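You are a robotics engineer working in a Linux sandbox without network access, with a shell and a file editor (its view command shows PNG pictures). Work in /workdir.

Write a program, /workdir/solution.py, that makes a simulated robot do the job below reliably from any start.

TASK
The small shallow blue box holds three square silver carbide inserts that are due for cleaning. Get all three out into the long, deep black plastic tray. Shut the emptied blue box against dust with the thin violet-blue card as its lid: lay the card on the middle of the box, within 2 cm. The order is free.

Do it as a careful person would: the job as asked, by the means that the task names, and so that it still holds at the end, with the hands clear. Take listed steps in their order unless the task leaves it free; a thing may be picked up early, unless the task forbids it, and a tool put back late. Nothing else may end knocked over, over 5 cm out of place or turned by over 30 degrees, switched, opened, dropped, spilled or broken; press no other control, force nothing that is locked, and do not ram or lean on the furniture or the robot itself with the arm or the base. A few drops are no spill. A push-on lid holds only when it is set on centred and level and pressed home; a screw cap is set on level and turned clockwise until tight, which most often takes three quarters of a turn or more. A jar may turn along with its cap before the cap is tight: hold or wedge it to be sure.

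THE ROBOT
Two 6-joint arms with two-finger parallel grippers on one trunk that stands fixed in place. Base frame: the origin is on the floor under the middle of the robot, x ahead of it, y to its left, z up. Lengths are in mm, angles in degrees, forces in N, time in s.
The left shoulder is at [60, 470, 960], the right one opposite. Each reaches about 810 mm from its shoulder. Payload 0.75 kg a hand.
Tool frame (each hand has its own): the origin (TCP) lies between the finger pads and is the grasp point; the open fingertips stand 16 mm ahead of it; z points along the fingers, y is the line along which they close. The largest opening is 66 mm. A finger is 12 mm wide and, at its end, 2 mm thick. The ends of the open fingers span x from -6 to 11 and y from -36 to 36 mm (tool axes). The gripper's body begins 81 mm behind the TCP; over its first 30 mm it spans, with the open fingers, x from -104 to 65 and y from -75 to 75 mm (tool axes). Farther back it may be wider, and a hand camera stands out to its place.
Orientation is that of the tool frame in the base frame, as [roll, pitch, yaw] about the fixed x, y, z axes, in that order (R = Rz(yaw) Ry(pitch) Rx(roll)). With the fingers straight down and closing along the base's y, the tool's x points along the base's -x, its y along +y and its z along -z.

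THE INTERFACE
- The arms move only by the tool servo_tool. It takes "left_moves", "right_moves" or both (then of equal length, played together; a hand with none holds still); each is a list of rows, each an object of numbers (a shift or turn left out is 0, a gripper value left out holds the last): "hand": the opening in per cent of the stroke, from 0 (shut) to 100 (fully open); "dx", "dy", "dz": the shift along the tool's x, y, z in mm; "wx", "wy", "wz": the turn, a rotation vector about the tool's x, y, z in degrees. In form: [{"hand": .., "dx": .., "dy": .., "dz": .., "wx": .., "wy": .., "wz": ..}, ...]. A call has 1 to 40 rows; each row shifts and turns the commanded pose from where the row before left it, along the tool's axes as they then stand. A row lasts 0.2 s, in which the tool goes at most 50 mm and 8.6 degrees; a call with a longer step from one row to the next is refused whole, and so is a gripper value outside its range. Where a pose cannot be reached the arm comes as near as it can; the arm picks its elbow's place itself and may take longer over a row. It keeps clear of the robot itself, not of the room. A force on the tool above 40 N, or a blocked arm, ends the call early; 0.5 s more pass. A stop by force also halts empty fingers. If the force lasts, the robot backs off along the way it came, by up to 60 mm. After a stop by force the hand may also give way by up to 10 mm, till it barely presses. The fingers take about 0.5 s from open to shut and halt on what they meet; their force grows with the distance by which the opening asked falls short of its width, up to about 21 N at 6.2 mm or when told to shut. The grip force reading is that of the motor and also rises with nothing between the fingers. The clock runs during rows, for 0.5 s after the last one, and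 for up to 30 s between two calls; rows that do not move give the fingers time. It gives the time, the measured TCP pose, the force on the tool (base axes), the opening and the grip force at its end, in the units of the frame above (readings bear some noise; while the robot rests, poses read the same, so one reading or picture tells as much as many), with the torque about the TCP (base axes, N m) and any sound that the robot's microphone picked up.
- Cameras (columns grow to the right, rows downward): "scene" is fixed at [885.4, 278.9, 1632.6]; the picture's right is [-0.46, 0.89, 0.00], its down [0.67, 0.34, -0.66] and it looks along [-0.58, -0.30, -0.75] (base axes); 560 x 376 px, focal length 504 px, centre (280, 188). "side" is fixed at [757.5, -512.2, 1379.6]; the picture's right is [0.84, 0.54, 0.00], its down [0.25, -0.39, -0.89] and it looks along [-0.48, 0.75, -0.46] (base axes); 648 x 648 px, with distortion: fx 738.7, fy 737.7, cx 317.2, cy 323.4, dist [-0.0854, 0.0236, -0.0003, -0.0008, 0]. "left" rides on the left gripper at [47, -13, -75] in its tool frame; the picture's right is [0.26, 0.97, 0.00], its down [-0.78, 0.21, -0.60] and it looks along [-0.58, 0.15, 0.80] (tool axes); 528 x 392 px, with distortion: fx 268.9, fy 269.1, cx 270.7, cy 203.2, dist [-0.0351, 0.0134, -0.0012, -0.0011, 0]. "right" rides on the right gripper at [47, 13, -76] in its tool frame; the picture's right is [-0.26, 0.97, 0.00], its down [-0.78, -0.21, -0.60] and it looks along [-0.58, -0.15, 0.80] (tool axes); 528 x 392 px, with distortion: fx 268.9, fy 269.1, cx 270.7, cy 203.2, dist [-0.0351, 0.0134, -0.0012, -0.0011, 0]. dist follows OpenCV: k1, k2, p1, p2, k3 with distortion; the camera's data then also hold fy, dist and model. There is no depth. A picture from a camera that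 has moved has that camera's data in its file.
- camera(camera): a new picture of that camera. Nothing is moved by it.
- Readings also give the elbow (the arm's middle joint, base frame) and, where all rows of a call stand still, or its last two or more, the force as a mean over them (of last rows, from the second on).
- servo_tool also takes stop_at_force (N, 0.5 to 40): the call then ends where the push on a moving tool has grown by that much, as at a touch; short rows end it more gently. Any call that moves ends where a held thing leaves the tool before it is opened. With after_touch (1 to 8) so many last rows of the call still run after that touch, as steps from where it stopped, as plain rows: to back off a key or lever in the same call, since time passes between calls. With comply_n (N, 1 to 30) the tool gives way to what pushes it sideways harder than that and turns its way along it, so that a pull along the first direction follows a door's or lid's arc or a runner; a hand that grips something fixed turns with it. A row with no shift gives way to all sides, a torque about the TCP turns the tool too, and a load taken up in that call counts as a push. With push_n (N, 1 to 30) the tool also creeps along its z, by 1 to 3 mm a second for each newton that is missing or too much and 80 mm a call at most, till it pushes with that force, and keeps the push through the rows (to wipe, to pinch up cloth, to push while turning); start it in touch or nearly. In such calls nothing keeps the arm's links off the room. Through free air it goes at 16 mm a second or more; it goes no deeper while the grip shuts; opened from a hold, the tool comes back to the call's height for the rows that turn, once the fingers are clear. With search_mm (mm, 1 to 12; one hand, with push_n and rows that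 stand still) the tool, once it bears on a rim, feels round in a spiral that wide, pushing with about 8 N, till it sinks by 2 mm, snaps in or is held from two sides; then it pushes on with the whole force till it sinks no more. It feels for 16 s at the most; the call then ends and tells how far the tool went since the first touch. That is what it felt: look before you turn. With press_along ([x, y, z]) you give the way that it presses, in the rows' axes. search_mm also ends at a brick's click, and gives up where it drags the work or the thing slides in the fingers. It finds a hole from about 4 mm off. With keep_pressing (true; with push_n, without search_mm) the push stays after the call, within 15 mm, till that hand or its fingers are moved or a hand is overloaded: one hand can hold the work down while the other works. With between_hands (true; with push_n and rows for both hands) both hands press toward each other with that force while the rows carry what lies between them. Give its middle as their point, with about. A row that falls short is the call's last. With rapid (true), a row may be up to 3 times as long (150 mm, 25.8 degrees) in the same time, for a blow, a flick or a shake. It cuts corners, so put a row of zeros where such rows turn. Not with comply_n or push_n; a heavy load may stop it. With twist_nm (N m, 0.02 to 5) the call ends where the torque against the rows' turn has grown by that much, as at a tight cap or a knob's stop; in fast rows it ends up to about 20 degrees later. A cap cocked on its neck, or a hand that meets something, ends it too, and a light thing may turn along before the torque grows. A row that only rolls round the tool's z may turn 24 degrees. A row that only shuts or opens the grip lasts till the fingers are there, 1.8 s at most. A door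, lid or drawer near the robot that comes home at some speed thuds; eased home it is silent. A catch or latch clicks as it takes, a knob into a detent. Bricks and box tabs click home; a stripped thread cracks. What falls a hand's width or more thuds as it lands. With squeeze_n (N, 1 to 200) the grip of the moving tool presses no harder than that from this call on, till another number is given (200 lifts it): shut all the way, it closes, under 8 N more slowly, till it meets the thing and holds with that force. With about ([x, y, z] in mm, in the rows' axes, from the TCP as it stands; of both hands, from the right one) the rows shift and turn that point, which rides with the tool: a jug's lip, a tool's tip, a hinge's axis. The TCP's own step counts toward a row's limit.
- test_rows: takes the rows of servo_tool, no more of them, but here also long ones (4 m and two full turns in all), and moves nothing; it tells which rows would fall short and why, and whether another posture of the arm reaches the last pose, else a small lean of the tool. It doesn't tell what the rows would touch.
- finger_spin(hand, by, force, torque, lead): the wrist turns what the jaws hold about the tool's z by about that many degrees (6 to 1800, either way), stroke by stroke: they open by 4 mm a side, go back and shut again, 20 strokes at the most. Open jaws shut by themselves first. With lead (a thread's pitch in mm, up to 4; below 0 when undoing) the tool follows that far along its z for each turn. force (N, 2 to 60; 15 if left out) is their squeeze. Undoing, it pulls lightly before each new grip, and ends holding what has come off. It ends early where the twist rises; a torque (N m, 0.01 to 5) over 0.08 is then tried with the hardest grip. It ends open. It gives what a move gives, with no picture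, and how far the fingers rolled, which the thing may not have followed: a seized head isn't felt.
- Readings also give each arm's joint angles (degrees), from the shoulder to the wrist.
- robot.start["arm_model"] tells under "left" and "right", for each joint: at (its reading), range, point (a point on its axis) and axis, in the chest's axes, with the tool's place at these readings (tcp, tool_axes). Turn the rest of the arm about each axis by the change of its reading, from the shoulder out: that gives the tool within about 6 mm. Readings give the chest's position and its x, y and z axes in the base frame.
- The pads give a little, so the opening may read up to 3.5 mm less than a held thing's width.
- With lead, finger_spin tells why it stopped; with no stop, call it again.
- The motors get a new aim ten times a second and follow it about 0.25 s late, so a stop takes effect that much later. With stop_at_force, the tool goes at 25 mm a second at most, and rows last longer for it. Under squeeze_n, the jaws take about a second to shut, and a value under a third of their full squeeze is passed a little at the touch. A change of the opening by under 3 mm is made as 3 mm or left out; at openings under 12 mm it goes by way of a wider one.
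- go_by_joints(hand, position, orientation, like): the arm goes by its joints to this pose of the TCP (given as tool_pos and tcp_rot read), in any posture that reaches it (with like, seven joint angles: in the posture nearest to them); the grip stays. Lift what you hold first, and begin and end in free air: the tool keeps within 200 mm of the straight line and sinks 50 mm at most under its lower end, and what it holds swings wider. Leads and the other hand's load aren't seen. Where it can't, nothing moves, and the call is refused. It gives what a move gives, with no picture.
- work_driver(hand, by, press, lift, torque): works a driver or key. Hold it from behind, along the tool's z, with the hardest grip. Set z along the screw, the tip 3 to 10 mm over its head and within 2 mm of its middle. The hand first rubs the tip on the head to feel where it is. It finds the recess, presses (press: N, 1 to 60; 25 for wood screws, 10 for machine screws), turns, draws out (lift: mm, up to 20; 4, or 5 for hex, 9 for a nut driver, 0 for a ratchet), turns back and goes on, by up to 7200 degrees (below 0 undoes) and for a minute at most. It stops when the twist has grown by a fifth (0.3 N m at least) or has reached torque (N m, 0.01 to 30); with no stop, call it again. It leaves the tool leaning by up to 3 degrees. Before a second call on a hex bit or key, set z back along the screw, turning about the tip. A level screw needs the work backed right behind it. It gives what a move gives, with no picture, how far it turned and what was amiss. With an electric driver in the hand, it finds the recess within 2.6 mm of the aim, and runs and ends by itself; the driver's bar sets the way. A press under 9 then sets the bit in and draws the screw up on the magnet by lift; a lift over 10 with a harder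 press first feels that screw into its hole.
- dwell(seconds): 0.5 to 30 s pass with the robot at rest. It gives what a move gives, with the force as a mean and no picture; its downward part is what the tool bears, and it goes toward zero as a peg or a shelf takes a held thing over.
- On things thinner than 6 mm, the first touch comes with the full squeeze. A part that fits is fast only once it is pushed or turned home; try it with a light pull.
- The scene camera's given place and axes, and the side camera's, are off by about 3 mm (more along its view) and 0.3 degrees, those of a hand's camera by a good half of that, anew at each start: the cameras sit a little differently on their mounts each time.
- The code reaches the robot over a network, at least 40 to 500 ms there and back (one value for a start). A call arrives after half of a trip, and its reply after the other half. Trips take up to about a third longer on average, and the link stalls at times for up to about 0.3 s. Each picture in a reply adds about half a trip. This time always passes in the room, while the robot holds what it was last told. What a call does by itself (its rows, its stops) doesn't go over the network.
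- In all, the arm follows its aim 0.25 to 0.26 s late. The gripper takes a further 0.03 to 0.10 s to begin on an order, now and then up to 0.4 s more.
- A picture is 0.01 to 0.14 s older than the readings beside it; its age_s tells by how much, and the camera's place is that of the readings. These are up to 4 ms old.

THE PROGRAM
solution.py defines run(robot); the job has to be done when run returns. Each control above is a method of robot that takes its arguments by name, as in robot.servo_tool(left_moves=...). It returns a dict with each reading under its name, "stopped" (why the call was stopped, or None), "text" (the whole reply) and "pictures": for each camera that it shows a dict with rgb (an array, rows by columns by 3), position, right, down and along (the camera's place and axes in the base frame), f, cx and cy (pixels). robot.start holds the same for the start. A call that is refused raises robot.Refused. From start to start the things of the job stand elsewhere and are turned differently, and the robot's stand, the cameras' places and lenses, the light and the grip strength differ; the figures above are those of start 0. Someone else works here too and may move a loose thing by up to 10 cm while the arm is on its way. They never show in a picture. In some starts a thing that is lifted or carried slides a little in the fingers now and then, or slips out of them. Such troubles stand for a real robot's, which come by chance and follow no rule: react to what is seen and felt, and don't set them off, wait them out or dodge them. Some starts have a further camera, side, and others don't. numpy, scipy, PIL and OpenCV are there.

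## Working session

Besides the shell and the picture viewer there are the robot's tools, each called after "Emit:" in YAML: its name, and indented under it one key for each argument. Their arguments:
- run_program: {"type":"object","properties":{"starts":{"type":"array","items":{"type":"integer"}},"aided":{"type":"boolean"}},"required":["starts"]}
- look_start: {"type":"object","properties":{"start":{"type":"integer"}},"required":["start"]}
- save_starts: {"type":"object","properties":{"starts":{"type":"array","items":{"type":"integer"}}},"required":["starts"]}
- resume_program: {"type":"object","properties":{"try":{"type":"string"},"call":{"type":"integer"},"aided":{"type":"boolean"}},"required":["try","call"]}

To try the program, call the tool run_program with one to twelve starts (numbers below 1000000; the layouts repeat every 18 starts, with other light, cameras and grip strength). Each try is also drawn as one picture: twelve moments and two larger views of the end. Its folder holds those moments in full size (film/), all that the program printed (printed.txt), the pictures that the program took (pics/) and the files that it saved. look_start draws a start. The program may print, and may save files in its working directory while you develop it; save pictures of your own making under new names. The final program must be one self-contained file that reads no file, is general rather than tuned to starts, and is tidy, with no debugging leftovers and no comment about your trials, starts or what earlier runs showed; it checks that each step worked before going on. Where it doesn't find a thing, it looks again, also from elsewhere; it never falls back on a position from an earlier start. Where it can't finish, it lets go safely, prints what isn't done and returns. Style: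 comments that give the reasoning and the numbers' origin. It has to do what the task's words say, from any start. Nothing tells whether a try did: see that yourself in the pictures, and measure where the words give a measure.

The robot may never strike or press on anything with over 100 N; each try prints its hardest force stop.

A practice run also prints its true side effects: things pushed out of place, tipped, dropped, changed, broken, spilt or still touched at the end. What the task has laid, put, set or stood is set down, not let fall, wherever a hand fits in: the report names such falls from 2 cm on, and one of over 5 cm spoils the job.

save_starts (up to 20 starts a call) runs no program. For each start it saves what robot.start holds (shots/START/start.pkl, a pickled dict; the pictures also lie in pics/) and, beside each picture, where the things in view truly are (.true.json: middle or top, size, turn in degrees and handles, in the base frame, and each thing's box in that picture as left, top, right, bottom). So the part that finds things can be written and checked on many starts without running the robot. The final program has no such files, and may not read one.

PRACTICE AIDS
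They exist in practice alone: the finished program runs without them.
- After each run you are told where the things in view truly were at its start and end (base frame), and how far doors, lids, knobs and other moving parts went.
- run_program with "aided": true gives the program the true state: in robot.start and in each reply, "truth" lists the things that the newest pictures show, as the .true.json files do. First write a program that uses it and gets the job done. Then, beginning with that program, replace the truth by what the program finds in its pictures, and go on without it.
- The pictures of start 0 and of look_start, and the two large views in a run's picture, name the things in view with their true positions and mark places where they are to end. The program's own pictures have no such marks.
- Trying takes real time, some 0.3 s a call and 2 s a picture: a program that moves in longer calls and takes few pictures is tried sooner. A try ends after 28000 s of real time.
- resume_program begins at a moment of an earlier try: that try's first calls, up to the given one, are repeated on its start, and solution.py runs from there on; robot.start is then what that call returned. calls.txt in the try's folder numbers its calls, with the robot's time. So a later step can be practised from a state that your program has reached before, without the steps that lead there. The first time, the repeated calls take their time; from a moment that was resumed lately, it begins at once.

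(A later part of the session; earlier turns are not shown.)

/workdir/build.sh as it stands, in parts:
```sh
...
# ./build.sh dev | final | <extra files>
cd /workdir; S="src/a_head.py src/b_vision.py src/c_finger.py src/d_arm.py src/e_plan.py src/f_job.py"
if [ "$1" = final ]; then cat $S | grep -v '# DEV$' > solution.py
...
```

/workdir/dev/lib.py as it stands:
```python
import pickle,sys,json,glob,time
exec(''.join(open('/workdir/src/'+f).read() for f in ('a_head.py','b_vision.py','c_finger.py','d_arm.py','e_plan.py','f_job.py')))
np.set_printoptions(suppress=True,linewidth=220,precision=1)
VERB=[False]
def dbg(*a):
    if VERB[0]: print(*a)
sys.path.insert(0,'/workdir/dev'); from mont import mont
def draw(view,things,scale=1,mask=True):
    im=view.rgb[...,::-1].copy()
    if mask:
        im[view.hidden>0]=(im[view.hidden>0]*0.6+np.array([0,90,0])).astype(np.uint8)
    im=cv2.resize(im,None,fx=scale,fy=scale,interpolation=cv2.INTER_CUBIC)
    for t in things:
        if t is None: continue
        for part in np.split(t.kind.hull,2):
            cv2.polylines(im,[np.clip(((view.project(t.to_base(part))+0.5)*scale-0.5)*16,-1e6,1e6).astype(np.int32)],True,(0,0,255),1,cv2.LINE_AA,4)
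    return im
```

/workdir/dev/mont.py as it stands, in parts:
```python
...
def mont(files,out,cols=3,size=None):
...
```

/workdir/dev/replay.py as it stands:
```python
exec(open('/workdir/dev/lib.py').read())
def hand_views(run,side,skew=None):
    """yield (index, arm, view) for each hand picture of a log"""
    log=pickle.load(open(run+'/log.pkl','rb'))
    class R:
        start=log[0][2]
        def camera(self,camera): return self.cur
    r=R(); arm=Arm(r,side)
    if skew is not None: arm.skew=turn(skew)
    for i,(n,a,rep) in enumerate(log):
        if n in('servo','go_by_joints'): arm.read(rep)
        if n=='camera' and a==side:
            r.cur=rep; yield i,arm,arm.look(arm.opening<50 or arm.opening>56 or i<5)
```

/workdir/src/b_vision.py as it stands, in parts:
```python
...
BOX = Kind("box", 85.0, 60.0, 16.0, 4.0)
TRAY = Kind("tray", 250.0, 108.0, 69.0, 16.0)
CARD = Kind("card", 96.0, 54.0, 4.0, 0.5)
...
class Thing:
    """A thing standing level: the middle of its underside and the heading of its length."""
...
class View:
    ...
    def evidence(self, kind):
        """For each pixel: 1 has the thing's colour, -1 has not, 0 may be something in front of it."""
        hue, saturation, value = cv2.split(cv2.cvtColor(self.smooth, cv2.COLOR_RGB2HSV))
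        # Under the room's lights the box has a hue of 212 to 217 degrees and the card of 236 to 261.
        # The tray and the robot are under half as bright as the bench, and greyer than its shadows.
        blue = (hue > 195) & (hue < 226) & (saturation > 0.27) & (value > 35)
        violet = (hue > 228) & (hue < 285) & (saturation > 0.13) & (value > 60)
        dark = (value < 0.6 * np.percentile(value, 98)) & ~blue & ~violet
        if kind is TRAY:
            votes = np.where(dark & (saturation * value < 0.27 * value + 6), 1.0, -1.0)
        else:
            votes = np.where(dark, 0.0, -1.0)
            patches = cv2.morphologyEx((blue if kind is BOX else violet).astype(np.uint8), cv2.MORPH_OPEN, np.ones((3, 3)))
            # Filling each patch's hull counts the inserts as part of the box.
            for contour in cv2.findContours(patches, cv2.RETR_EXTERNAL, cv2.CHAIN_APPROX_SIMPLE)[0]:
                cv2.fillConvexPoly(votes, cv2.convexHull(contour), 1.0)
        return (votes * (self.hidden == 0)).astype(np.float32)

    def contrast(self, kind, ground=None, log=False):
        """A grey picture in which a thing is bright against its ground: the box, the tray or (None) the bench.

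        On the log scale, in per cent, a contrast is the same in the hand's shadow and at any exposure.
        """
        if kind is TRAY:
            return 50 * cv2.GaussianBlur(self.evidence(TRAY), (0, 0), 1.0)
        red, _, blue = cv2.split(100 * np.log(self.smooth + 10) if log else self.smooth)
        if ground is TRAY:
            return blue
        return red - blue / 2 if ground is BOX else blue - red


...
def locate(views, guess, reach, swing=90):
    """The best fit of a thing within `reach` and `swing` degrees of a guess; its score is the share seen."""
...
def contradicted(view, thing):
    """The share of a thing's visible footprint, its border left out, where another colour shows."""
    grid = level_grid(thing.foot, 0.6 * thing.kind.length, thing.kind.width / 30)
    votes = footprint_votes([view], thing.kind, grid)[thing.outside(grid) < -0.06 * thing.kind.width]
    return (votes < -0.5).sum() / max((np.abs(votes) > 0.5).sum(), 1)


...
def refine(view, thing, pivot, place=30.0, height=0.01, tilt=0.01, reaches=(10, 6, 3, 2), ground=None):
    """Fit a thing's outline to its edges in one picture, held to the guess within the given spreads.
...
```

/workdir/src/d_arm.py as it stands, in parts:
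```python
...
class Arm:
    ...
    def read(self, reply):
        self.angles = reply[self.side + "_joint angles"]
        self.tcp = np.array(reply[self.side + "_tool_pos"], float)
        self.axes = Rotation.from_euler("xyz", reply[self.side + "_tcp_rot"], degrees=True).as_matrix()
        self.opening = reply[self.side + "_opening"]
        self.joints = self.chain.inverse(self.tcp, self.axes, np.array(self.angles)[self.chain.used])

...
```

View /workdir/runs/006_start1/film.png

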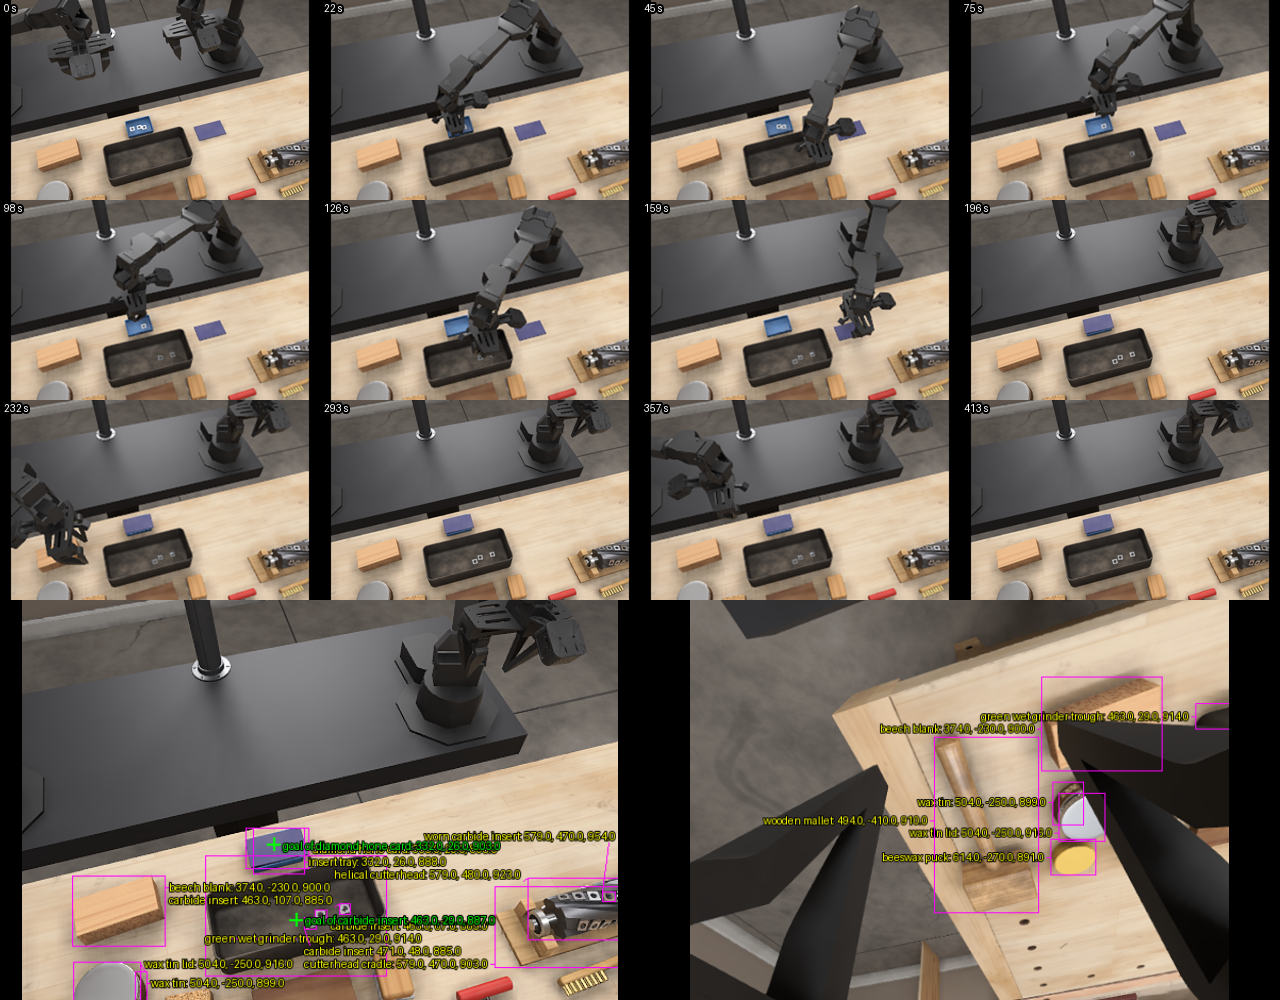

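```bash
cd /workdir && head -140 runs/006_start2/printed.txt; cat dev/mont.py; ls runs/006_start1/pics | head -100 | tr '\n' ' '
```

```text
[4] survey tray at (410.4, -122.4, 880.0), turned -90.0 0.84
[4] survey box at (292.0, -118.0, 880.0), turned -88.5 0.77
[4] survey card at (250.2, 0.0, 880.0), turned -91.5 0.74
[6]     fit box at (290.8, -112.9, 877.7), turned -88.5 0.86/1.00 [-0.   3.3  0. ]
[8]     tray tray at (410.3, -115.9, 877.7), turned -89.4 0.62/0.85 wrong 0.01
[8]     in tray [] 0
[10]     fit box at (290.8, -112.7, 878.4), turned -88.4 0.91/1.00 [-0.3  3.1 -0. ]
[10]       cand insert at (291.5, -136.7, 882.4), turned 0.0 43 1.0
[10]       cand insert at (295.3, -97.0, 882.4), turned 0.0 38 0.87
[10]       cand insert at (290.8, -112.7, 882.4), turned 0.0 45 0.82
[11] take insert at (291.5, -137.4, 882.4), turned 1.4 hold(op 23 turn 90 lean 0 roll 0 shift [0. 0.] cost 0.0 short 0.0 None)
[13]     fit box at (288.8, -112.2, 878.7), turned -87.7 0.63/1.00 [-0.1  3.2 -0. ]
[13]       cand insert at (290.0, -136.7, 882.7), turned 0.0 49 1.0
[13]       cand insert at (288.5, -112.7, 882.7), turned 0.0 43 1.0
[13]   hover 30 err [ 2.1 -1.8 27.5]
[17]     fit box at (288.5, -111.7, 879.0), turned -87.5 0.57/1.00 [0.  3.3 0. ]
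[17]       cand insert at (289.7, -136.1, 883.0), turned 0.0 47 1.0
[17]       cand insert at (288.2, -112.1, 883.0), turned 0.0 43 1.0
[17]   hover 7 err [ 0.8 -0.9  8.1]
[18]       lower z-floor 4.2 [ 288.7 -138.5] lag 1.36 0.95
[19]       lower z-floor 0.6 [ 288.2 -138.7] lag 1.24 0.74
[20]       lower z-floor 0.5 [ 288.2 -138.7] lag 1.03 1.02
[21]     fit box at (288.1, -111.6, 878.6), turned -87.4 0.53/1.00 [-0.2  3.2 -0. ]
[21]       cand insert at (289.4, -135.9, 882.6), turned 0.0 50 1.0
[21]       cand insert at (287.9, -111.9, 882.6), turned 0.0 44 1.0
[21]   down: off [-2.  -0.9 -0.9] tilt [-0.7  0.4  0. ]
[22]   grip 14.3
[24] drop hold(op 22 turn 180 lean 0 roll 0 shift [-16.   0.] cost 0.1 short 0.0 None) [ 410.5 -131.9  881.7]
[26]     tray tray at (409.8, -116.5, 878.6), turned -87.8 0.29/0.86 wrong 0.01
[26]     in tray [] 0
[29]       lower z-floor 1.3 [ 408.9 -133.9] lag 1.33 0.43
[30]       lower z-floor 0.6 [ 408.9 -133.8] lag 0.67 0.61
[31]       lower z-floor 0.5 [ 409.  -133.8] lag 0.91 0.83
[32]       lower z-floor 0.5 [ 408.9 -133.8] lag 1.07 1.08
[36]       cand insert at (412.1, -133.0, 882.6), turned 0.0 60 1.0
[36]     in tray [insert at (412.2, -133.4, 882.6), turned 1.3] 1
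[38]     fit box at (286.6, -113.0, 878.3), turned -88.5 0.91/1.00 [-0.4  3.1 -0. ]
[38]       cand insert at (291.9, -97.2, 882.3), turned 0.0 39 0.87
[38]       cand insert at (287.4, -113.0, 882.3), turned 0.0 45 0.82
[39] take insert at (287.1, -113.3, 882.3), turned 0.9 hold(op 23 turn 90 lean -5 roll 0 shift [-0.7  0. ] cost 0.2 short 0.1 insert)
[41]     fit box at (285.3, -112.0, 878.9), turned -87.9 0.73/1.00 [-0.5  3.2 -0. ]
[41]       cand insert at (290.1, -96.1, 882.9), turned 0.0 43 0.85
[41]       cand insert at (285.6, -111.8, 882.9), turned 0.0 47 0.8
[41]   hover 30 err [ 1.2 -0.7 28.2]
[43]     fit box at (285.2, -111.4, 878.8), turned -87.7 0.64/0.97 [-0.6  3.3 -0. ]
[43]       cand insert at (290.1, -95.3, 882.8), turned 0.0 42 0.84
[43]       cand insert at (285.6, -111.0, 882.8), turned 0.0 44 0.72
[43]   hover 7 err [ 0.7 -0.3  6.7]
[44]       lower z-floor 1.1 [ 285.6 -114. ] lag 1.11 0.43
[45]       lower z-floor 0.8 [ 285.4 -114.1] lag 0.70 0.65
[46]       lower z-floor 0.6 [ 285.4 -114.2] lag 0.97 0.92
[47]     fit box at (284.9, -111.4, 878.8), turned -87.6 0.64/0.96 [-0.5  3.3 -0. ]
[47]       cand insert at (290.0, -95.4, 882.8), turned 0.0 44 0.83
[47]       cand insert at (285.5, -111.1, 882.8), turned 0.0 48 0.73
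[47]   down: off [-1.7  0.1 -0.6] tilt [-0.7  0.3  0. ]
[48]   grip 14.3
[50] drop hold(op 22 turn 180 lean -5 roll 0 shift [8. 0.] cost 0.2 short 0.0 None) [ 409.5 -108.5  883. ]
[52]     tray tray at (415.7, -117.3, 878.8), turned -87.3 0.25/0.51 wrong 0.05
[52]       cand insert at (412.7, -132.3, 882.8), turned 0.0 50 0.9
[52]     in tray [insert at (412.4, -133.4, 882.8), turned 1.9] 1
[56]       lower z-floor 0.6 [ 415.6 -109.8] lag 1.36 0.36
[57]       lower z-floor 0.5 [ 415.6 -109.8] lag 0.59 0.58
[58]       lower z-floor 0.5 [ 415.7 -109.8] lag 0.81 0.80
[59]       lower z-floor 0.4 [ 415.8 -109.7] lag 1.04 0.99
[63]       cand insert at (419.5, -108.3, 882.8), turned 0.0 70 1.0
[63]       cand insert at (414.2, -133.1, 882.8), turned 0.0 55 1.0
[63]     in tray [insert at (419.2, -108.9, 882.8), turned 1.2, insert at (413.8, -133.6, 882.8), turned 1.4] 2
[65]     fit box at (282.7, -114.2, 878.8), turned -88.6 0.93/1.00 [-0.6  3.2 -0. ]
[65]       cand insert at (288.0, -98.5, 882.8), turned 0.0 44 1.0
[66] take insert at (287.5, -98.8, 882.8), turned 1.4 hold(op 23 turn 90 lean 0 roll 0 shift [0. 0.] cost 0.8 short 0.8 box)
[68]     fit box at (281.9, -113.9, 879.2), turned -87.9 0.70/0.95 [-0.9  3.2 -0. ]
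[68]       cand insert at (286.8, -98.1, 883.2), turned 0.0 47 1.0
[68]   hover 30 err [ 1.  -0.9 30.3]
[70]     fit box at (281.7, -113.5, 879.0), turned -87.7 0.59/0.91 [-0.9  3.4 -0. ]
[70]       cand insert at (286.3, -97.7, 883.0), turned 0.0 44 1.0
[70]   hover 7 err [ 0.2 -0.3  8.2]
[71]       lower z-floor 1.1 [284.9 -98.8] lag 1.29 0.49
[72]       lower z-floor 0.4 [285.1 -99. ] lag 0.75 0.71
[73]       lower z-floor 0.2 [285.3 -98.8] lag 1.02 0.99
[74]       lower z-floor 0.2 [285.4 -98.6] lag 1.26 1.21
[75]     fit box at (281.8, -112.9, 878.7), turned -87.6 0.57/0.90 [-0.8  3.4 -0. ]
[75]       cand insert at (286.0, -97.3, 882.7), turned 0.0 48 1.0
[75]   down: off [-1.  -0.7 -0.4] tilt [-0.6  0.5  0. ]
[76]   grip 14.3
[78] drop hold(op 22 turn 180 lean 0 roll 0 shift [32.  0.] cost 0.2 short 0.0 None) [414.2 -85.3 882.8]
[80]     tray tray at (417.3, -120.0, 878.7), turned -90.1 0.33/0.80 wrong 0.02
[80]       cand insert at (419.6, -108.0, 882.7), turned 10.0 49 0.72
[80]     in tray [insert at (419.8, -109.7, 882.7), turned 2.7] 2
[84]       lower z-floor 0.1 [416.7 -88.8] lag 1.34 0.60
[85]       lower z-floor 0.0 [416.8 -88.7] lag 0.82 0.78
[86]       lower z-floor 0.0 [416.8 -88.7] lag 1.03 1.05
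[90]       cand insert at (422.6, -108.8, 882.7), turned 0.0 69 1.0
[90]       cand insert at (420.3, -90.0, 882.7), turned 0.0 66 1.0
[90]       cand insert at (415.8, -133.5, 882.7), turned 0.0 61 0.94
[90]     in tray [insert at (422.4, -109.6, 882.7), turned 1.4, insert at (420.0, -89.9, 882.7), turned -1.4, insert at (416.6, -134.4, 882.7), turned 0.5] 3
[92]     fit box at (279.8, -114.8, 879.1), turned -88.6 0.94/1.00 [-0.7  3.3 -0. ]
[94]     tray tray at (421.8, -117.8, 879.1), turned -89.6 0.56/0.83 wrong 0.03
[94]       cand insert at (422.5, -110.3, 883.1), turned 0.0 67 1.0
[94]       cand insert at (420.3, -90.8, 883.1), turned 0.0 65 1.0
[94]       cand insert at (417.3, -134.3, 883.1), turned 0.0 54 1.0
[94]     in tray [insert at (422.6, -110.4, 883.1), turned 0.6, insert at (420.3, -90.9, 883.1), turned -1.3, insert at (417.1, -134.9, 883.1), turned 0.7] 3
[96]     fit card at (247.3, 6.6, 878.7), turned -88.9 0.93/1.00 [-1.2  3.2 -0. ]
[98]     fit box at (279.9, -115.2, 878.9), turned -88.6 0.92/1.00 [-1.1  3.2 -0. ]
[98] card plan hold(op 64 turn 180 lean 0 roll 0 shift [0. 0.] cost 0.1 short 0.0 None) hold(op 61 turn 180 lean 0 roll 0 shift [0. 0.] cost 0.0 short 0.0 None)
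[100]     fit card at (247.4, 5.9, 878.6), turned -89.1 0.93/1.00 [-1.6  3.1 -0. ]
[101] take card at (247.4, 5.9, 878.6), turned -89.1 hold(op 64 turn 180 lean 0 roll 0 shift [0. 0.] cost 0.1 short 0.0 None)
[103]     fit card at (246.2, 7.5, 878.6), turned -88.2 0.91/1.00 [-1.1  3.5 -0. ]
[103]   hover 30 err [ 1.7 -0.2 30. ]
[105]     fit card at (245.9, 7.9, 878.7), turned -88.0 0.93/1.00 [-0.8  3.4 -0. ]
[105]   hover 7 err [ 0.4 -0.6  5.7]
[106]       lower z-floor 0.5 [245.7   6.7] lag 0.84 0.48
[107]       lower z-floor 0.5 [245.8   6.7] lag 0.71 0.70
[108]       lower z-floor 0.5 [245.8   6.7] lag 0.93 0.92
[109]     fit card at (245.8, 8.1, 878.6), turned -88.0 0.92/1.00 [-0.9  3.3 -0. ]
[109]   down: off [-1.4  0.  -0.6] tilt [-0.1 -0.3  0. ]
[110]   grip 54.1
[111] route [array([263.3, -54. , 909.9]), array([ 279.9, -115.2,  909.9])] hold(op 61 turn 180 lean 0 roll 0 shift [0. 0.] cost 0.0 short 0.0 None)
[114]     in hand card at (279.7, -114.5, 912.0), turned 91.3 1.0 vs card at (279.9, -116.6, 912.7), turned 91.4 [-0.4  0.1  0. ]
[115]   lid err [ 0.2  0.2 15.9] [-0.4  0.1  0. ]
[116]     in hand card at (280.1, -115.0, 910.8), turned 91.5 1.0 vs card at (280.3, -117.1, 911.5), turned 91.5 [-0.3 -0.1  0. ]
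[117]   lid err [ 0.3 -1.1  8.8] [-0.3 -0.1  0. ]
[118]       lower z-floor 1.8 [ 279.5 -118.7] lag 1.42 0.66
[119]       lower z-floor 0.2 [ 279.4 -119.2] lag 0.94 0.73
[120]       lower z-floor 0.0 [ 279.4 -119.2] lag 1.00 0.99
[125]     fit card at (284.9, -127.8, 905.5), turned -89.2 0.93/0.55 [-7.3  2.4 -0.2]
[128] survey tray at (421.2, -122.4, 880.0), turned -90.0 0.78
[128] survey card at (295.2, -117.0, 880.0), turned -90.0 0.69
[130]     fit card at (287.7, -127.7, 904.7), turned -89.6 0.68/0.55 [-6.5  1.5 -0.2]
[133] survey tray at (421.2, -122.4, 880.0), turned -90.0 0.78
[133] survey card at (295.2, -117.0, 880.0), turned -91.5 0.69
[135]     fit card at (285.9, -119.1, 909.0), turned -89.0 0.68/0.70 [-0.7  3.2 -0. ]
[140] survey tray at (421.2, -122.4, 880.0), turned -90.0 0.77
[140] survey box at (450.0, -6.0, 880.0), turned 4.5 -0.0
[142] search box at (370.0, 118.0, 880.0), turned 14.5 -0.01
[144] search box at (544.0, 118.0, 880.0), turned 14.5 -0.01
[146] search box at (374.0, -34.0, 880.0), turned 14.5 -0.01
[148] search box at (542.0, -36.0, 880.0), turned 13.0 -0.01
[151] search box at (400.0, -38.0, 880.0), turned -74.5 -0.01
[153] search box at (542.0, -10.0, 880.0), turned -13.0 -0.01
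[155] search box at (406.0, -208.0, 880.0), turned -84.0 -0.01
import sys,cv2,numpy as np
def mont(files,out,cols=3,size=None):
    ims=[cv2.imread(f) if isinstance(f,str) else f for f in files]
    h,w=size or ims[0].shape[:2]
    o=[]
    for f,im in zip(files,ims):
        s=min(h/im.shape[0],w/im.shape[1]); im=cv2.resize(im,None,fx=s,fy=s,interpolation=cv2.INTER_AREA if s<1 else cv2.INTER_CUBIC)
        c=np.zeros((h,w,3),np.uint8); c[:im.shape[0],:im.shape[1]]=im[:h,:w]
        if isinstance(f,str): cv2.putText(c,f.split('/')[-1][:-4],(5,18),0,0.55,(0,255,255),1)
        o.append(c)
    while len(o)%cols: o.append(np.zeros_like(o[0]))
    cv2.imwrite(out,np.vstack([np.hstack(o[i:i+cols]) for i in range(0,len(o),cols)]))
if __name__=='__main__':
    mont(sys.argv[3:],sys.argv[1],int(sys.argv[2]))
000_left.json 000_left.png 000_right.json 000_right.png 000_scene.json 000_scene.png 000_side.json 000_side.png 003_scene.json 003_scene.png 004_side.json 004_side.png 007_left.json 007_left.png 009_left.json 009_left.png 011_left.json 011_left.png 015_left.json 015_left.png 017_left.json 017_left.png 025_left.json 025_left.png 031_left.json 031_left.png 044_left.json 044_left.png 046_left.json 046_left.png 050_left.json 050_left.png 053_left.json 053_left.png 057_left.json 057_left.png 063_left.json 063_left.png 069_left.json 069_left.png 085_left.json 085_left.png 088_left.json 088_left.png 092_left.json 092_left.png 094_left.json 094_left.png 097_left.json 097_left.png 102_left.json 102_left.png 108_left.json 108_left.png 120_left.json 120_left.png 124_left.json 124_left.png 126_left.json 126_left.png 128_left.json 128_left.png 131_left.json 131_left.png 133_left.json 133_left.png 136_left.json 136_left.png 139_left.json 139_left.png 143_left.json 143_left.png 149_left.json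 149_left.png 151_left.json 151_left.png 166_left.json 166_left.png 168_scene.json 168_scene.png 169_side.json 169_side.png 171_left.json 171_left.png 173_left.json 173_left.png 176_scene.json 176_scene.png 177_side.json 177_side.png 179_left.json 179_left.png 181_left.json 181_left.png 183_left.json 183_left.png 186_left.json 186_left.png 189_right.json 189_right.png 
```

```bash
cd /workdir && P=runs/006_start1/pics; python3 dev/mont.py /tmp/m.png 3 $P/031_left.png $P/044_left.png $P/069_left.png $P/085_left.png $P/108_left.png $P/143_left.png $P/149_left.png $P/151_left.png $P/166_left.png
```

```text
(no output)
```

View /tmp/m.png

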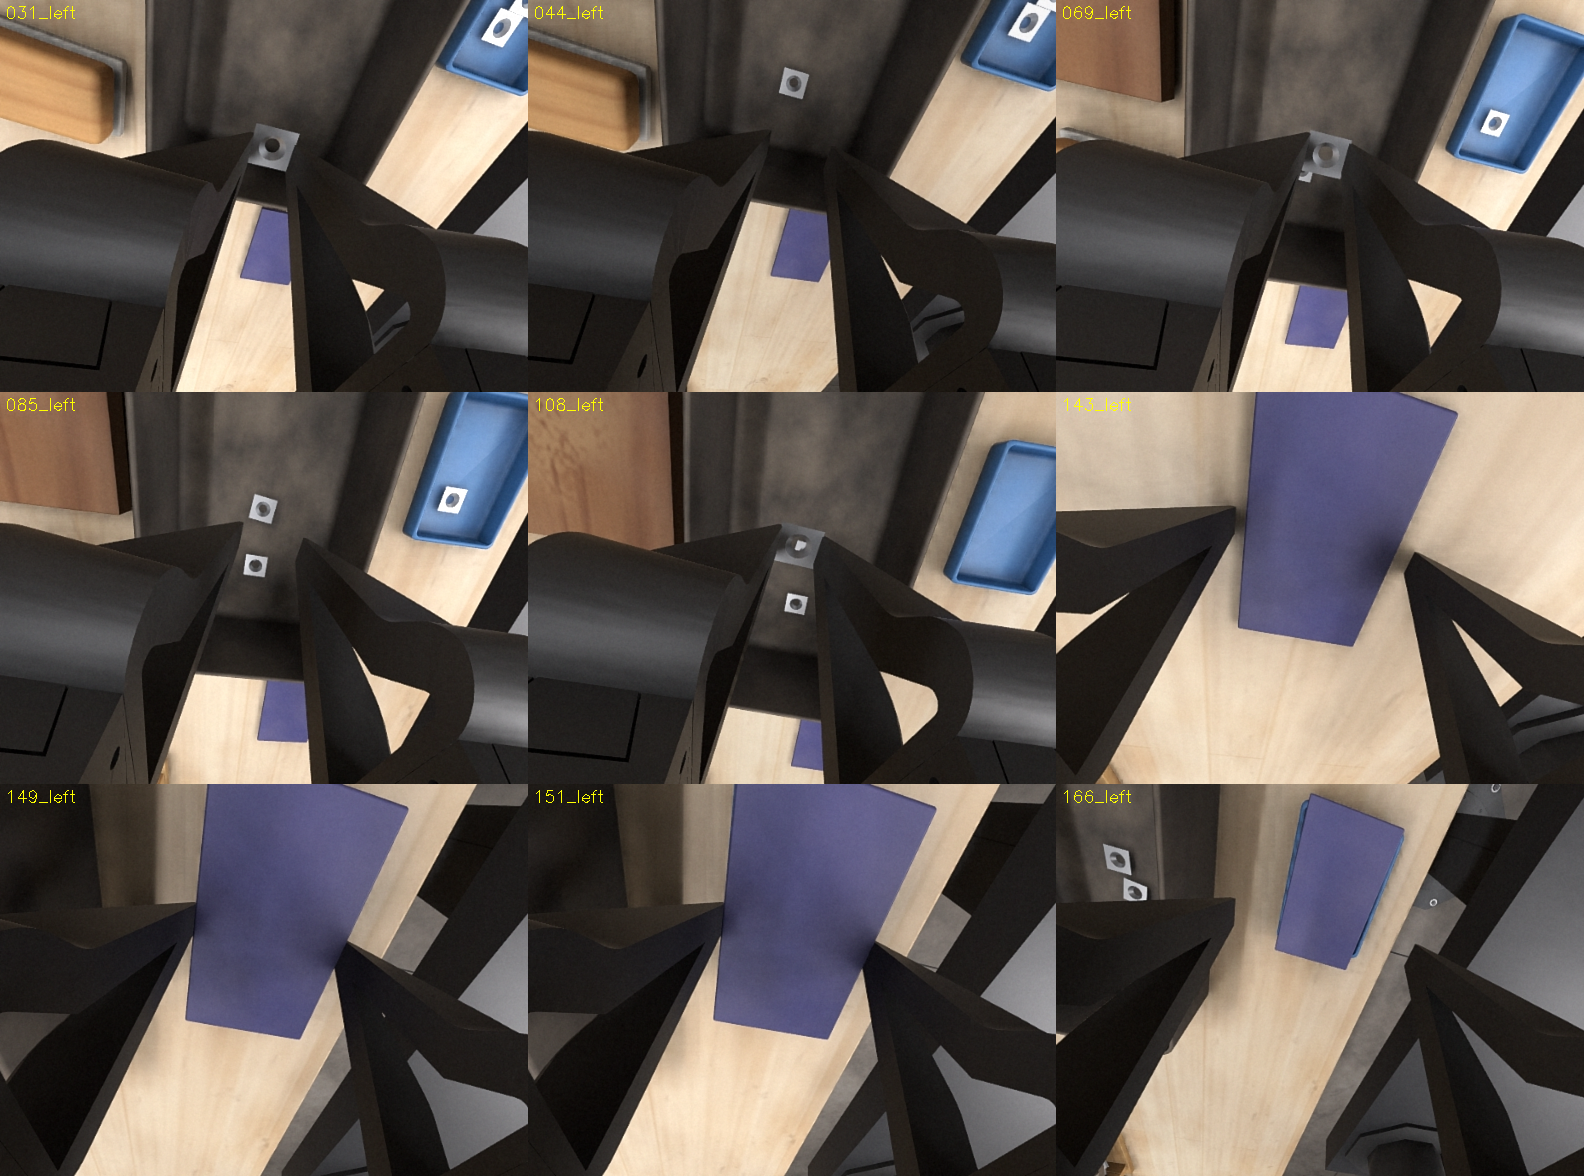

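```bash
cd /workdir && cat > dev/tt1.py <<'E'
exec(open('/workdir/dev/replay.py').read())
ims=[]
for run,side,skew,idx,tray in (('runs/006_start1','left',[3,-3.6,0],(8,26,57,89,104),Thing(TRAY,[461,34,883],-91)),('runs/006_start2','right',[-0.4,3.2,0],(8,26,52,80),Thing(TRAY,[413,-116,879],-89))):
  for i,arm,v in hand_views(run,side,skew):
    if i in idx:
        rough=locate([v],tray,15,6); f,_=refine(v,rough,arm.tcp,place=3.0,reaches=(14,8,5,4))
        print(i,rough,f,round(f.score,2))
        im=draw(v,[f]); e=v.evidence(TRAY)
        im[e>0.5]=(im[e>0.5]*0.7+np.array([70,0,0])).astype(np.uint8)
        ims.append(im)
mont(ims,'/tmp/m.png',3)
E
python3 dev/tt1.py
```

```text
8 tray at (461.0, 34.0, 883.0), turned -91.0 tray at (461.5, 34.5, 883.0), turned -90.3 0.64
26 tray at (461.0, 34.0, 883.0), turned -88.0 tray at (457.5, 32.4, 883.0), turned -91.8 0.72
57 tray at (461.0, 34.0, 883.0), turned -95.5 tray at (456.8, 31.9, 883.0), turned -99.3 0.43
89 tray at (464.6, 34.0, 883.0), turned -92.5 tray at (465.6, 33.6, 883.0), turned -92.3 0.65
104 tray at (461.0, 30.4, 883.0), turned -92.5 tray at (461.0, 31.0, 883.0), turned -92.5 0.79
8 tray at (409.4, -116.0, 879.0), turned -89.0 tray at (410.2, -116.1, 879.0), turned -89.1 0.77
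26 tray at (409.4, -116.0, 879.0), turned -86.0 tray at (409.8, -116.6, 879.0), turned -88.2 0.9
52 tray at (413.0, -116.0, 879.0), turned -92.0 tray at (415.7, -116.7, 879.0), turned -87.5 0.48
80 tray at (416.6, -119.6, 879.0), turned -92.0 tray at (417.7, -117.5, 879.0), turned -89.9 0.86
```

View /tmp/m.png

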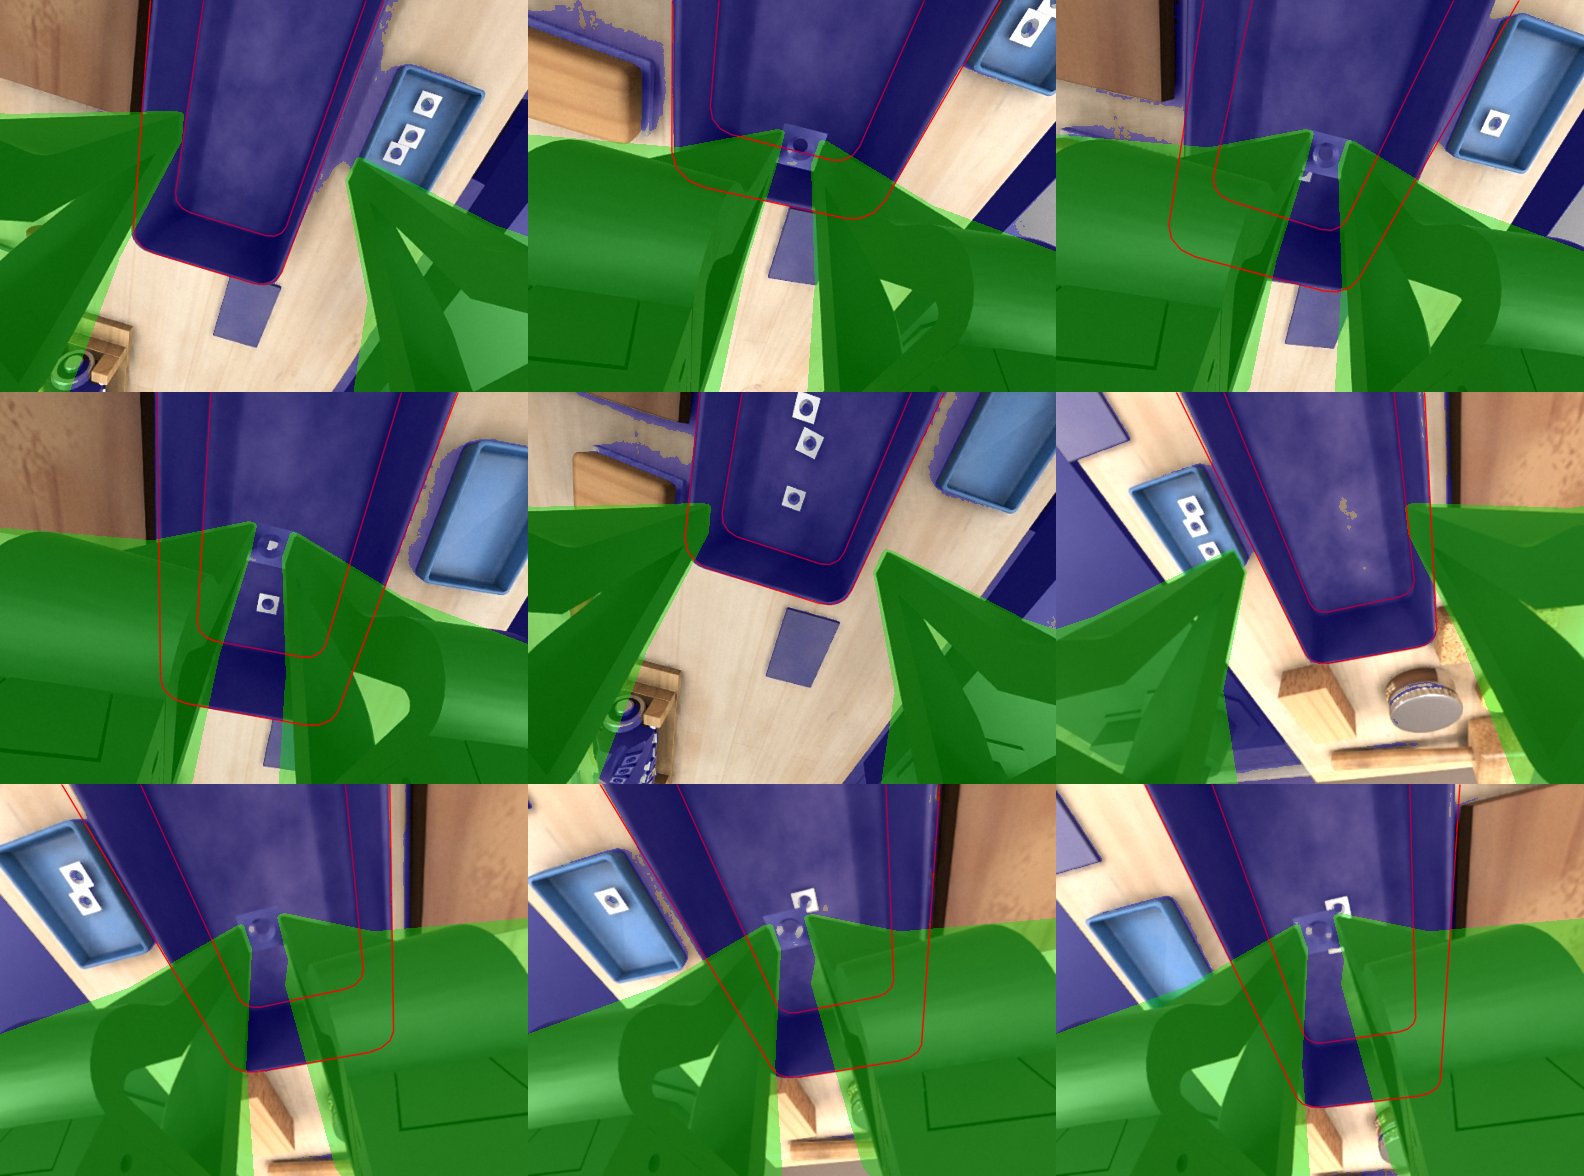

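```bash
cd /workdir && python3 - <<'E'
import re
p='src/b_vision.py'; s=open(p).read()
old=s[s.index("        if kind is TRAY:\n            return 50 * cv2.GaussianBlur"):s.index("        red, _, blue =")]
new='''        if kind is TRAY:
            return -100 * np.log(self.smooth.max(2) + 10)
        if kind is CARD and ground is BOX:
            return 50 * cv2.GaussianBlur(self.evidence(CARD), (0, 0), 0.7)
'''
s=s.replace(old,new); open(p,'w').write(s)
E
cat > dev/tt1.py <<'E'
exec(open('/workdir/dev/replay.py').read())
ims=[]
for run,side,skew,idx,tray in (('runs/006_start1','left',[3,-3.6,0],(8,26,57,89,104),Thing(TRAY,[461,34,883],-91)),('runs/006_start2','right',[-0.4,3.2,0],(8,26,52,80),Thing(TRAY,[413,-116,879],-89))):
  for i,arm,v in hand_views(run,side,skew):
    if i in idx:
        for d,dy in (((0,0,0),0),((8,0,0),2),((-8,5,0),-3),((14,-10,0),0),((25,0,0),0),((0,40,0),0)):
            g=Thing(TRAY,tray.foot+d,tray.yaw+dy)
            rough=locate([v],g,15,6); f,_=refine(v,rough,arm.tcp,place=6.0,reaches=(20,10,5,3))
            f2,_=refine(v,g,arm.tcp,place=6.0,reaches=(30,15,6,3))
            print(i,d,f,round(f.score,2),round(contradicted(v,f),2),'|',f2,round(f2.score,2),round(contradicted(v,f2),2))
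            if not any(d): ims.append(draw(v,[f2]))
mont(ims,'/tmp/m.png',3)
E
python3 dev/tt1.py
```

```text
8 (0, 0, 0) tray at (462.8, 33.3, 883.0), turned -91.0 0.84 0.0 | tray at (462.8, 33.4, 883.0), turned -91.0 0.83 0.0
8 (8, 0, 0) tray at (462.8, 33.3, 883.0), turned -91.0 0.84 0.0 | tray at (462.8, 33.4, 883.0), turned -91.0 0.83 0.0
8 (-8, 5, 0) tray at (462.8, 33.4, 883.0), turned -91.0 0.84 0.0 | tray at (462.8, 33.4, 883.0), turned -91.0 0.83 0.0
8 (14, -10, 0) tray at (462.8, 33.3, 883.0), turned -91.0 0.83 0.0 | tray at (462.8, 33.3, 883.0), turned -91.0 0.83 0.0
8 (25, 0, 0) tray at (467.0, 33.3, 883.0), turned -88.0 0.63 0.0 | tray at (462.8, 33.4, 883.0), turned -91.0 0.83 0.0
8 (0, 40, 0) tray at (462.8, 33.4, 883.0), turned -91.0 0.84 0.0 | tray at (464.0, 99.4, 883.0), turned -91.0 0.46 0.27
26 (0, 0, 0) tray at (459.3, 33.7, 883.0), turned -90.3 0.51 0.0 | tray at (459.0, 29.8, 883.0), turned -90.5 0.57 0.0
26 (8, 0, 0) tray at (459.3, 33.7, 883.0), turned -90.4 0.51 0.0 | tray at (459.1, 29.8, 883.0), turned -90.4 0.57 0.0
26 (-8, 5, 0) tray at (459.1, 29.8, 883.0), turned -90.5 0.57 0.0 | tray at (459.0, 29.8, 883.0), turned -90.5 0.58 0.0
26 (14, -10, 0) tray at (459.1, 29.8, 883.0), turned -90.4 0.57 0.0 | tray at (455.9, 30.7, 883.0), turned -97.3 0.24 0.0
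26 (25, 0, 0) tray at (459.8, 29.9, 883.0), turned -90.0 0.5 0.0 | tray at (476.8, 29.7, 883.0), turned -91.1 0.24 0.06
26 (0, 40, 0) tray at (459.6, 59.6, 883.0), turned -90.2 0.52 0.08 | tray at (459.6, 94.4, 883.0), turned -90.6 0.77 0.24
57 (0, 0, 0) tray at (463.5, 31.6, 883.0), turned -91.9 0.92 0.01 | tray at (463.5, 31.5, 883.0), turned -91.9 0.92 0.01
57 (8, 0, 0) tray at (463.5, 31.6, 883.0), turned -91.9 0.93 0.01 | tray at (463.5, 31.5, 883.0), turned -91.9 0.92 0.01
57 (-8, 5, 0) tray at (463.4, 31.5, 883.0), turned -91.9 0.9 0.01 | tray at (463.5, 31.6, 883.0), turned -91.9 0.89 0.01
57 (14, -10, 0) tray at (463.5, 31.5, 883.0), turned -91.9 0.92 0.01 | tray at (463.5, 31.5, 883.0), turned -91.9 0.93 0.01
57 (25, 0, 0) tray at (463.5, 31.6, 883.0), turned -91.9 0.92 0.01 | tray at (473.9, 32.5, 883.0), turned -89.7 0.45 0.02
57 (0, 40, 0) tray at (464.4, 59.5, 883.0), turned -91.9 0.77 0.12 | tray at (465.3, 89.1, 883.0), turned -91.9 0.9 0.24
89 (0, 0, 0) tray at (468.3, 32.5, 883.0), turned -94.6 0.43 0.03 | tray at (467.8, 33.0, 883.0), turned -92.2 0.63 0.04
89 (8, 0, 0) tray at (469.0, 32.1, 883.0), turned -96.2 0.3 0.03 | tray at (467.8, 33.0, 883.0), turned -92.2 0.63 0.04
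89 (-8, 5, 0) tray at (469.0, 32.1, 883.0), turned -96.2 0.3 0.03 | tray at (461.1, 29.9, 883.0), turned -109.7 0.2 0.06
89 (14, -10, 0) tray at (469.0, 32.1, 883.0), turned -96.2 0.29 0.03 | tray at (467.8, 33.0, 883.0), turned -92.2 0.63 0.04
89 (25, 0, 0) tray at (469.2, 32.1, 883.0), turned -96.5 0.29 0.03 | tray at (469.6, 32.2, 883.0), turned -85.5 0.44 0.04
89 (0, 40, 0) tray at (474.8, 78.1, 883.0), turned -96.7 0.24 0.21 | tray at (474.7, 78.7, 883.0), turned -96.6 0.25 0.21
104 (0, 0, 0) tray at (463.9, 29.0, 883.0), turned -92.0 0.71 0.08 | tray at (463.9, 29.0, 883.0), turned -92.0 0.72 0.08
104 (8, 0, 0) tray at (463.9, 29.0, 883.0), turned -92.0 0.72 0.08 | tray at (463.9, 29.0, 883.0), turned -92.0 0.71 0.08
104 (-8, 5, 0) tray at (463.9, 29.0, 883.0), turned -92.0 0.71 0.08 | tray at (463.9, 29.0, 883.0), turned -92.0 0.71 0.08
104 (14, -10, 0) tray at (463.9, 29.0, 883.0), turned -92.0 0.73 0.08 | tray at (463.9, 29.0, 883.0), turned -92.0 0.71 0.08
104 (25, 0, 0) tray at (463.9, 29.0, 883.0), turned -91.9 0.7 0.08 | tray at (473.4, 29.5, 883.0), turned -86.3 0.27 0.08
104 (0, 40, 0) tray at (464.3, 42.8, 883.0), turned -92.1 0.56 0.12 | tray at (465.1, 110.8, 883.0), turned -90.0 0.35 0.45
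8 (0, 0, 0) tray at (412.5, -115.3, 879.0), turned -90.2 0.75 0.01 | tray at (412.5, -115.3, 879.0), turned -90.2 0.76 0.01
8 (8, 0, 0) tray at (412.4, -115.3, 879.0), turned -90.3 0.75 0.01 | tray at (412.5, -115.3, 879.0), turned -90.2 0.75 0.01
8 (-8, 5, 0) tray at (412.5, -115.3, 879.0), turned -90.2 0.75 0.01 | tray at (412.4, -115.3, 879.0), turned -90.3 0.75 0.01
8 (14, -10, 0) tray at (412.5, -115.3, 879.0), turned -90.2 0.76 0.01 | tray at (412.4, -115.4, 879.0), turned -90.3 0.75 0.01
8 (25, 0, 0) tray at (421.4, -115.8, 879.0), turned -97.0 0.28 0.04 | tray at (426.5, -115.3, 879.0), turned -89.2 0.39 0.06
8 (0, 40, 0) tray at (412.4, -115.3, 879.0), turned -90.3 0.75 0.01 | tray at (412.6, -77.8, 879.0), turned -90.3 0.61 0.01
26 (0, 0, 0) tray at (412.0, -116.3, 879.0), turned -91.6 0.56 0.0 | tray at (417.4, -112.4, 879.0), turned -80.6 0.29 0.03
26 (8, 0, 0) tray at (412.0, -116.3, 879.0), turned -91.6 0.55 0.0 | tray at (417.3, -112.4, 879.0), turned -80.5 0.3 0.02
26 (-8, 5, 0) tray at (412.0, -116.2, 879.0), turned -91.6 0.54 0.0 | tray at (409.6, -115.1, 879.0), turned -88.0 0.71 0.0
26 (14, -10, 0) tray at (412.0, -116.3, 879.0), turned -91.6 0.52 0.0 | tray at (417.4, -112.5, 879.0), turned -80.6 0.28 0.03
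26 (25, 0, 0) tray at (422.7, -115.1, 879.0), turned -87.9 0.5 0.04 | tray at (422.7, -115.0, 879.0), turned -87.9 0.5 0.04
26 (0, 40, 0) tray at (405.2, -93.7, 879.0), turned -83.6 0.58 0.0 | tray at (413.6, -90.4, 879.0), turned -80.4 0.24 0.03
52 (0, 0, 0) tray at (415.9, -116.0, 879.0), turned -89.5 0.63 0.05 | tray at (420.3, -113.4, 879.0), turned -82.7 0.39 0.06
52 (8, 0, 0) tray at (418.0, -114.6, 879.0), turned -85.7 0.6 0.04 | tray at (420.3, -113.4, 879.0), turned -82.7 0.39 0.06
52 (-8, 5, 0) tray at (420.3, -113.5, 879.0), turned -82.7 0.36 0.06 | tray at (412.9, -116.1, 879.0), turned -90.9 0.23 0.05
52 (14, -10, 0) tray at (420.2, -113.5, 879.0), turned -82.8 0.35 0.06 | tray at (420.3, -113.5, 879.0), turned -82.7 0.36 0.06
52 (25, 0, 0) tray at (420.3, -113.5, 879.0), turned -82.7 0.4 0.06 | tray at (438.0, -116.0, 879.0), turned -89.0 0.0 0.2
52 (0, 40, 0) tray at (417.0, -88.7, 879.0), turned -82.8 0.29 0.06 | tray at (420.0, -113.3, 879.0), turned -83.0 0.34 0.06
80 (0, 0, 0) tray at (424.9, -114.8, 879.0), turned -84.0 0.34 0.03 | tray at (425.3, -114.7, 879.0), turned -83.7 0.35 0.03
80 (8, 0, 0) tray at (425.1, -114.8, 879.0), turned -83.8 0.35 0.03 | tray at (425.3, -114.7, 879.0), turned -83.7 0.36 0.03
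80 (-8, 5, 0) tray at (423.9, -115.0, 879.0), turned -84.5 0.35 0.03 | tray at (420.2, -116.0, 879.0), turned -87.8 0.76 0.02
80 (14, -10, 0) tray at (424.9, -114.8, 879.0), turned -83.8 0.35 0.03 | tray at (425.4, -114.8, 879.0), turned -83.7 0.36 0.03
80 (25, 0, 0) tray at (425.1, -114.8, 879.0), turned -83.8 0.36 0.03 | tray at (425.4, -114.8, 879.0), turned -83.8 0.36 0.03
80 (0, 40, 0) tray at (422.0, -83.6, 879.0), turned -83.3 0.28 0.03 | tray at (425.4, -114.5, 879.0), turned -83.7 0.38 0.03
```

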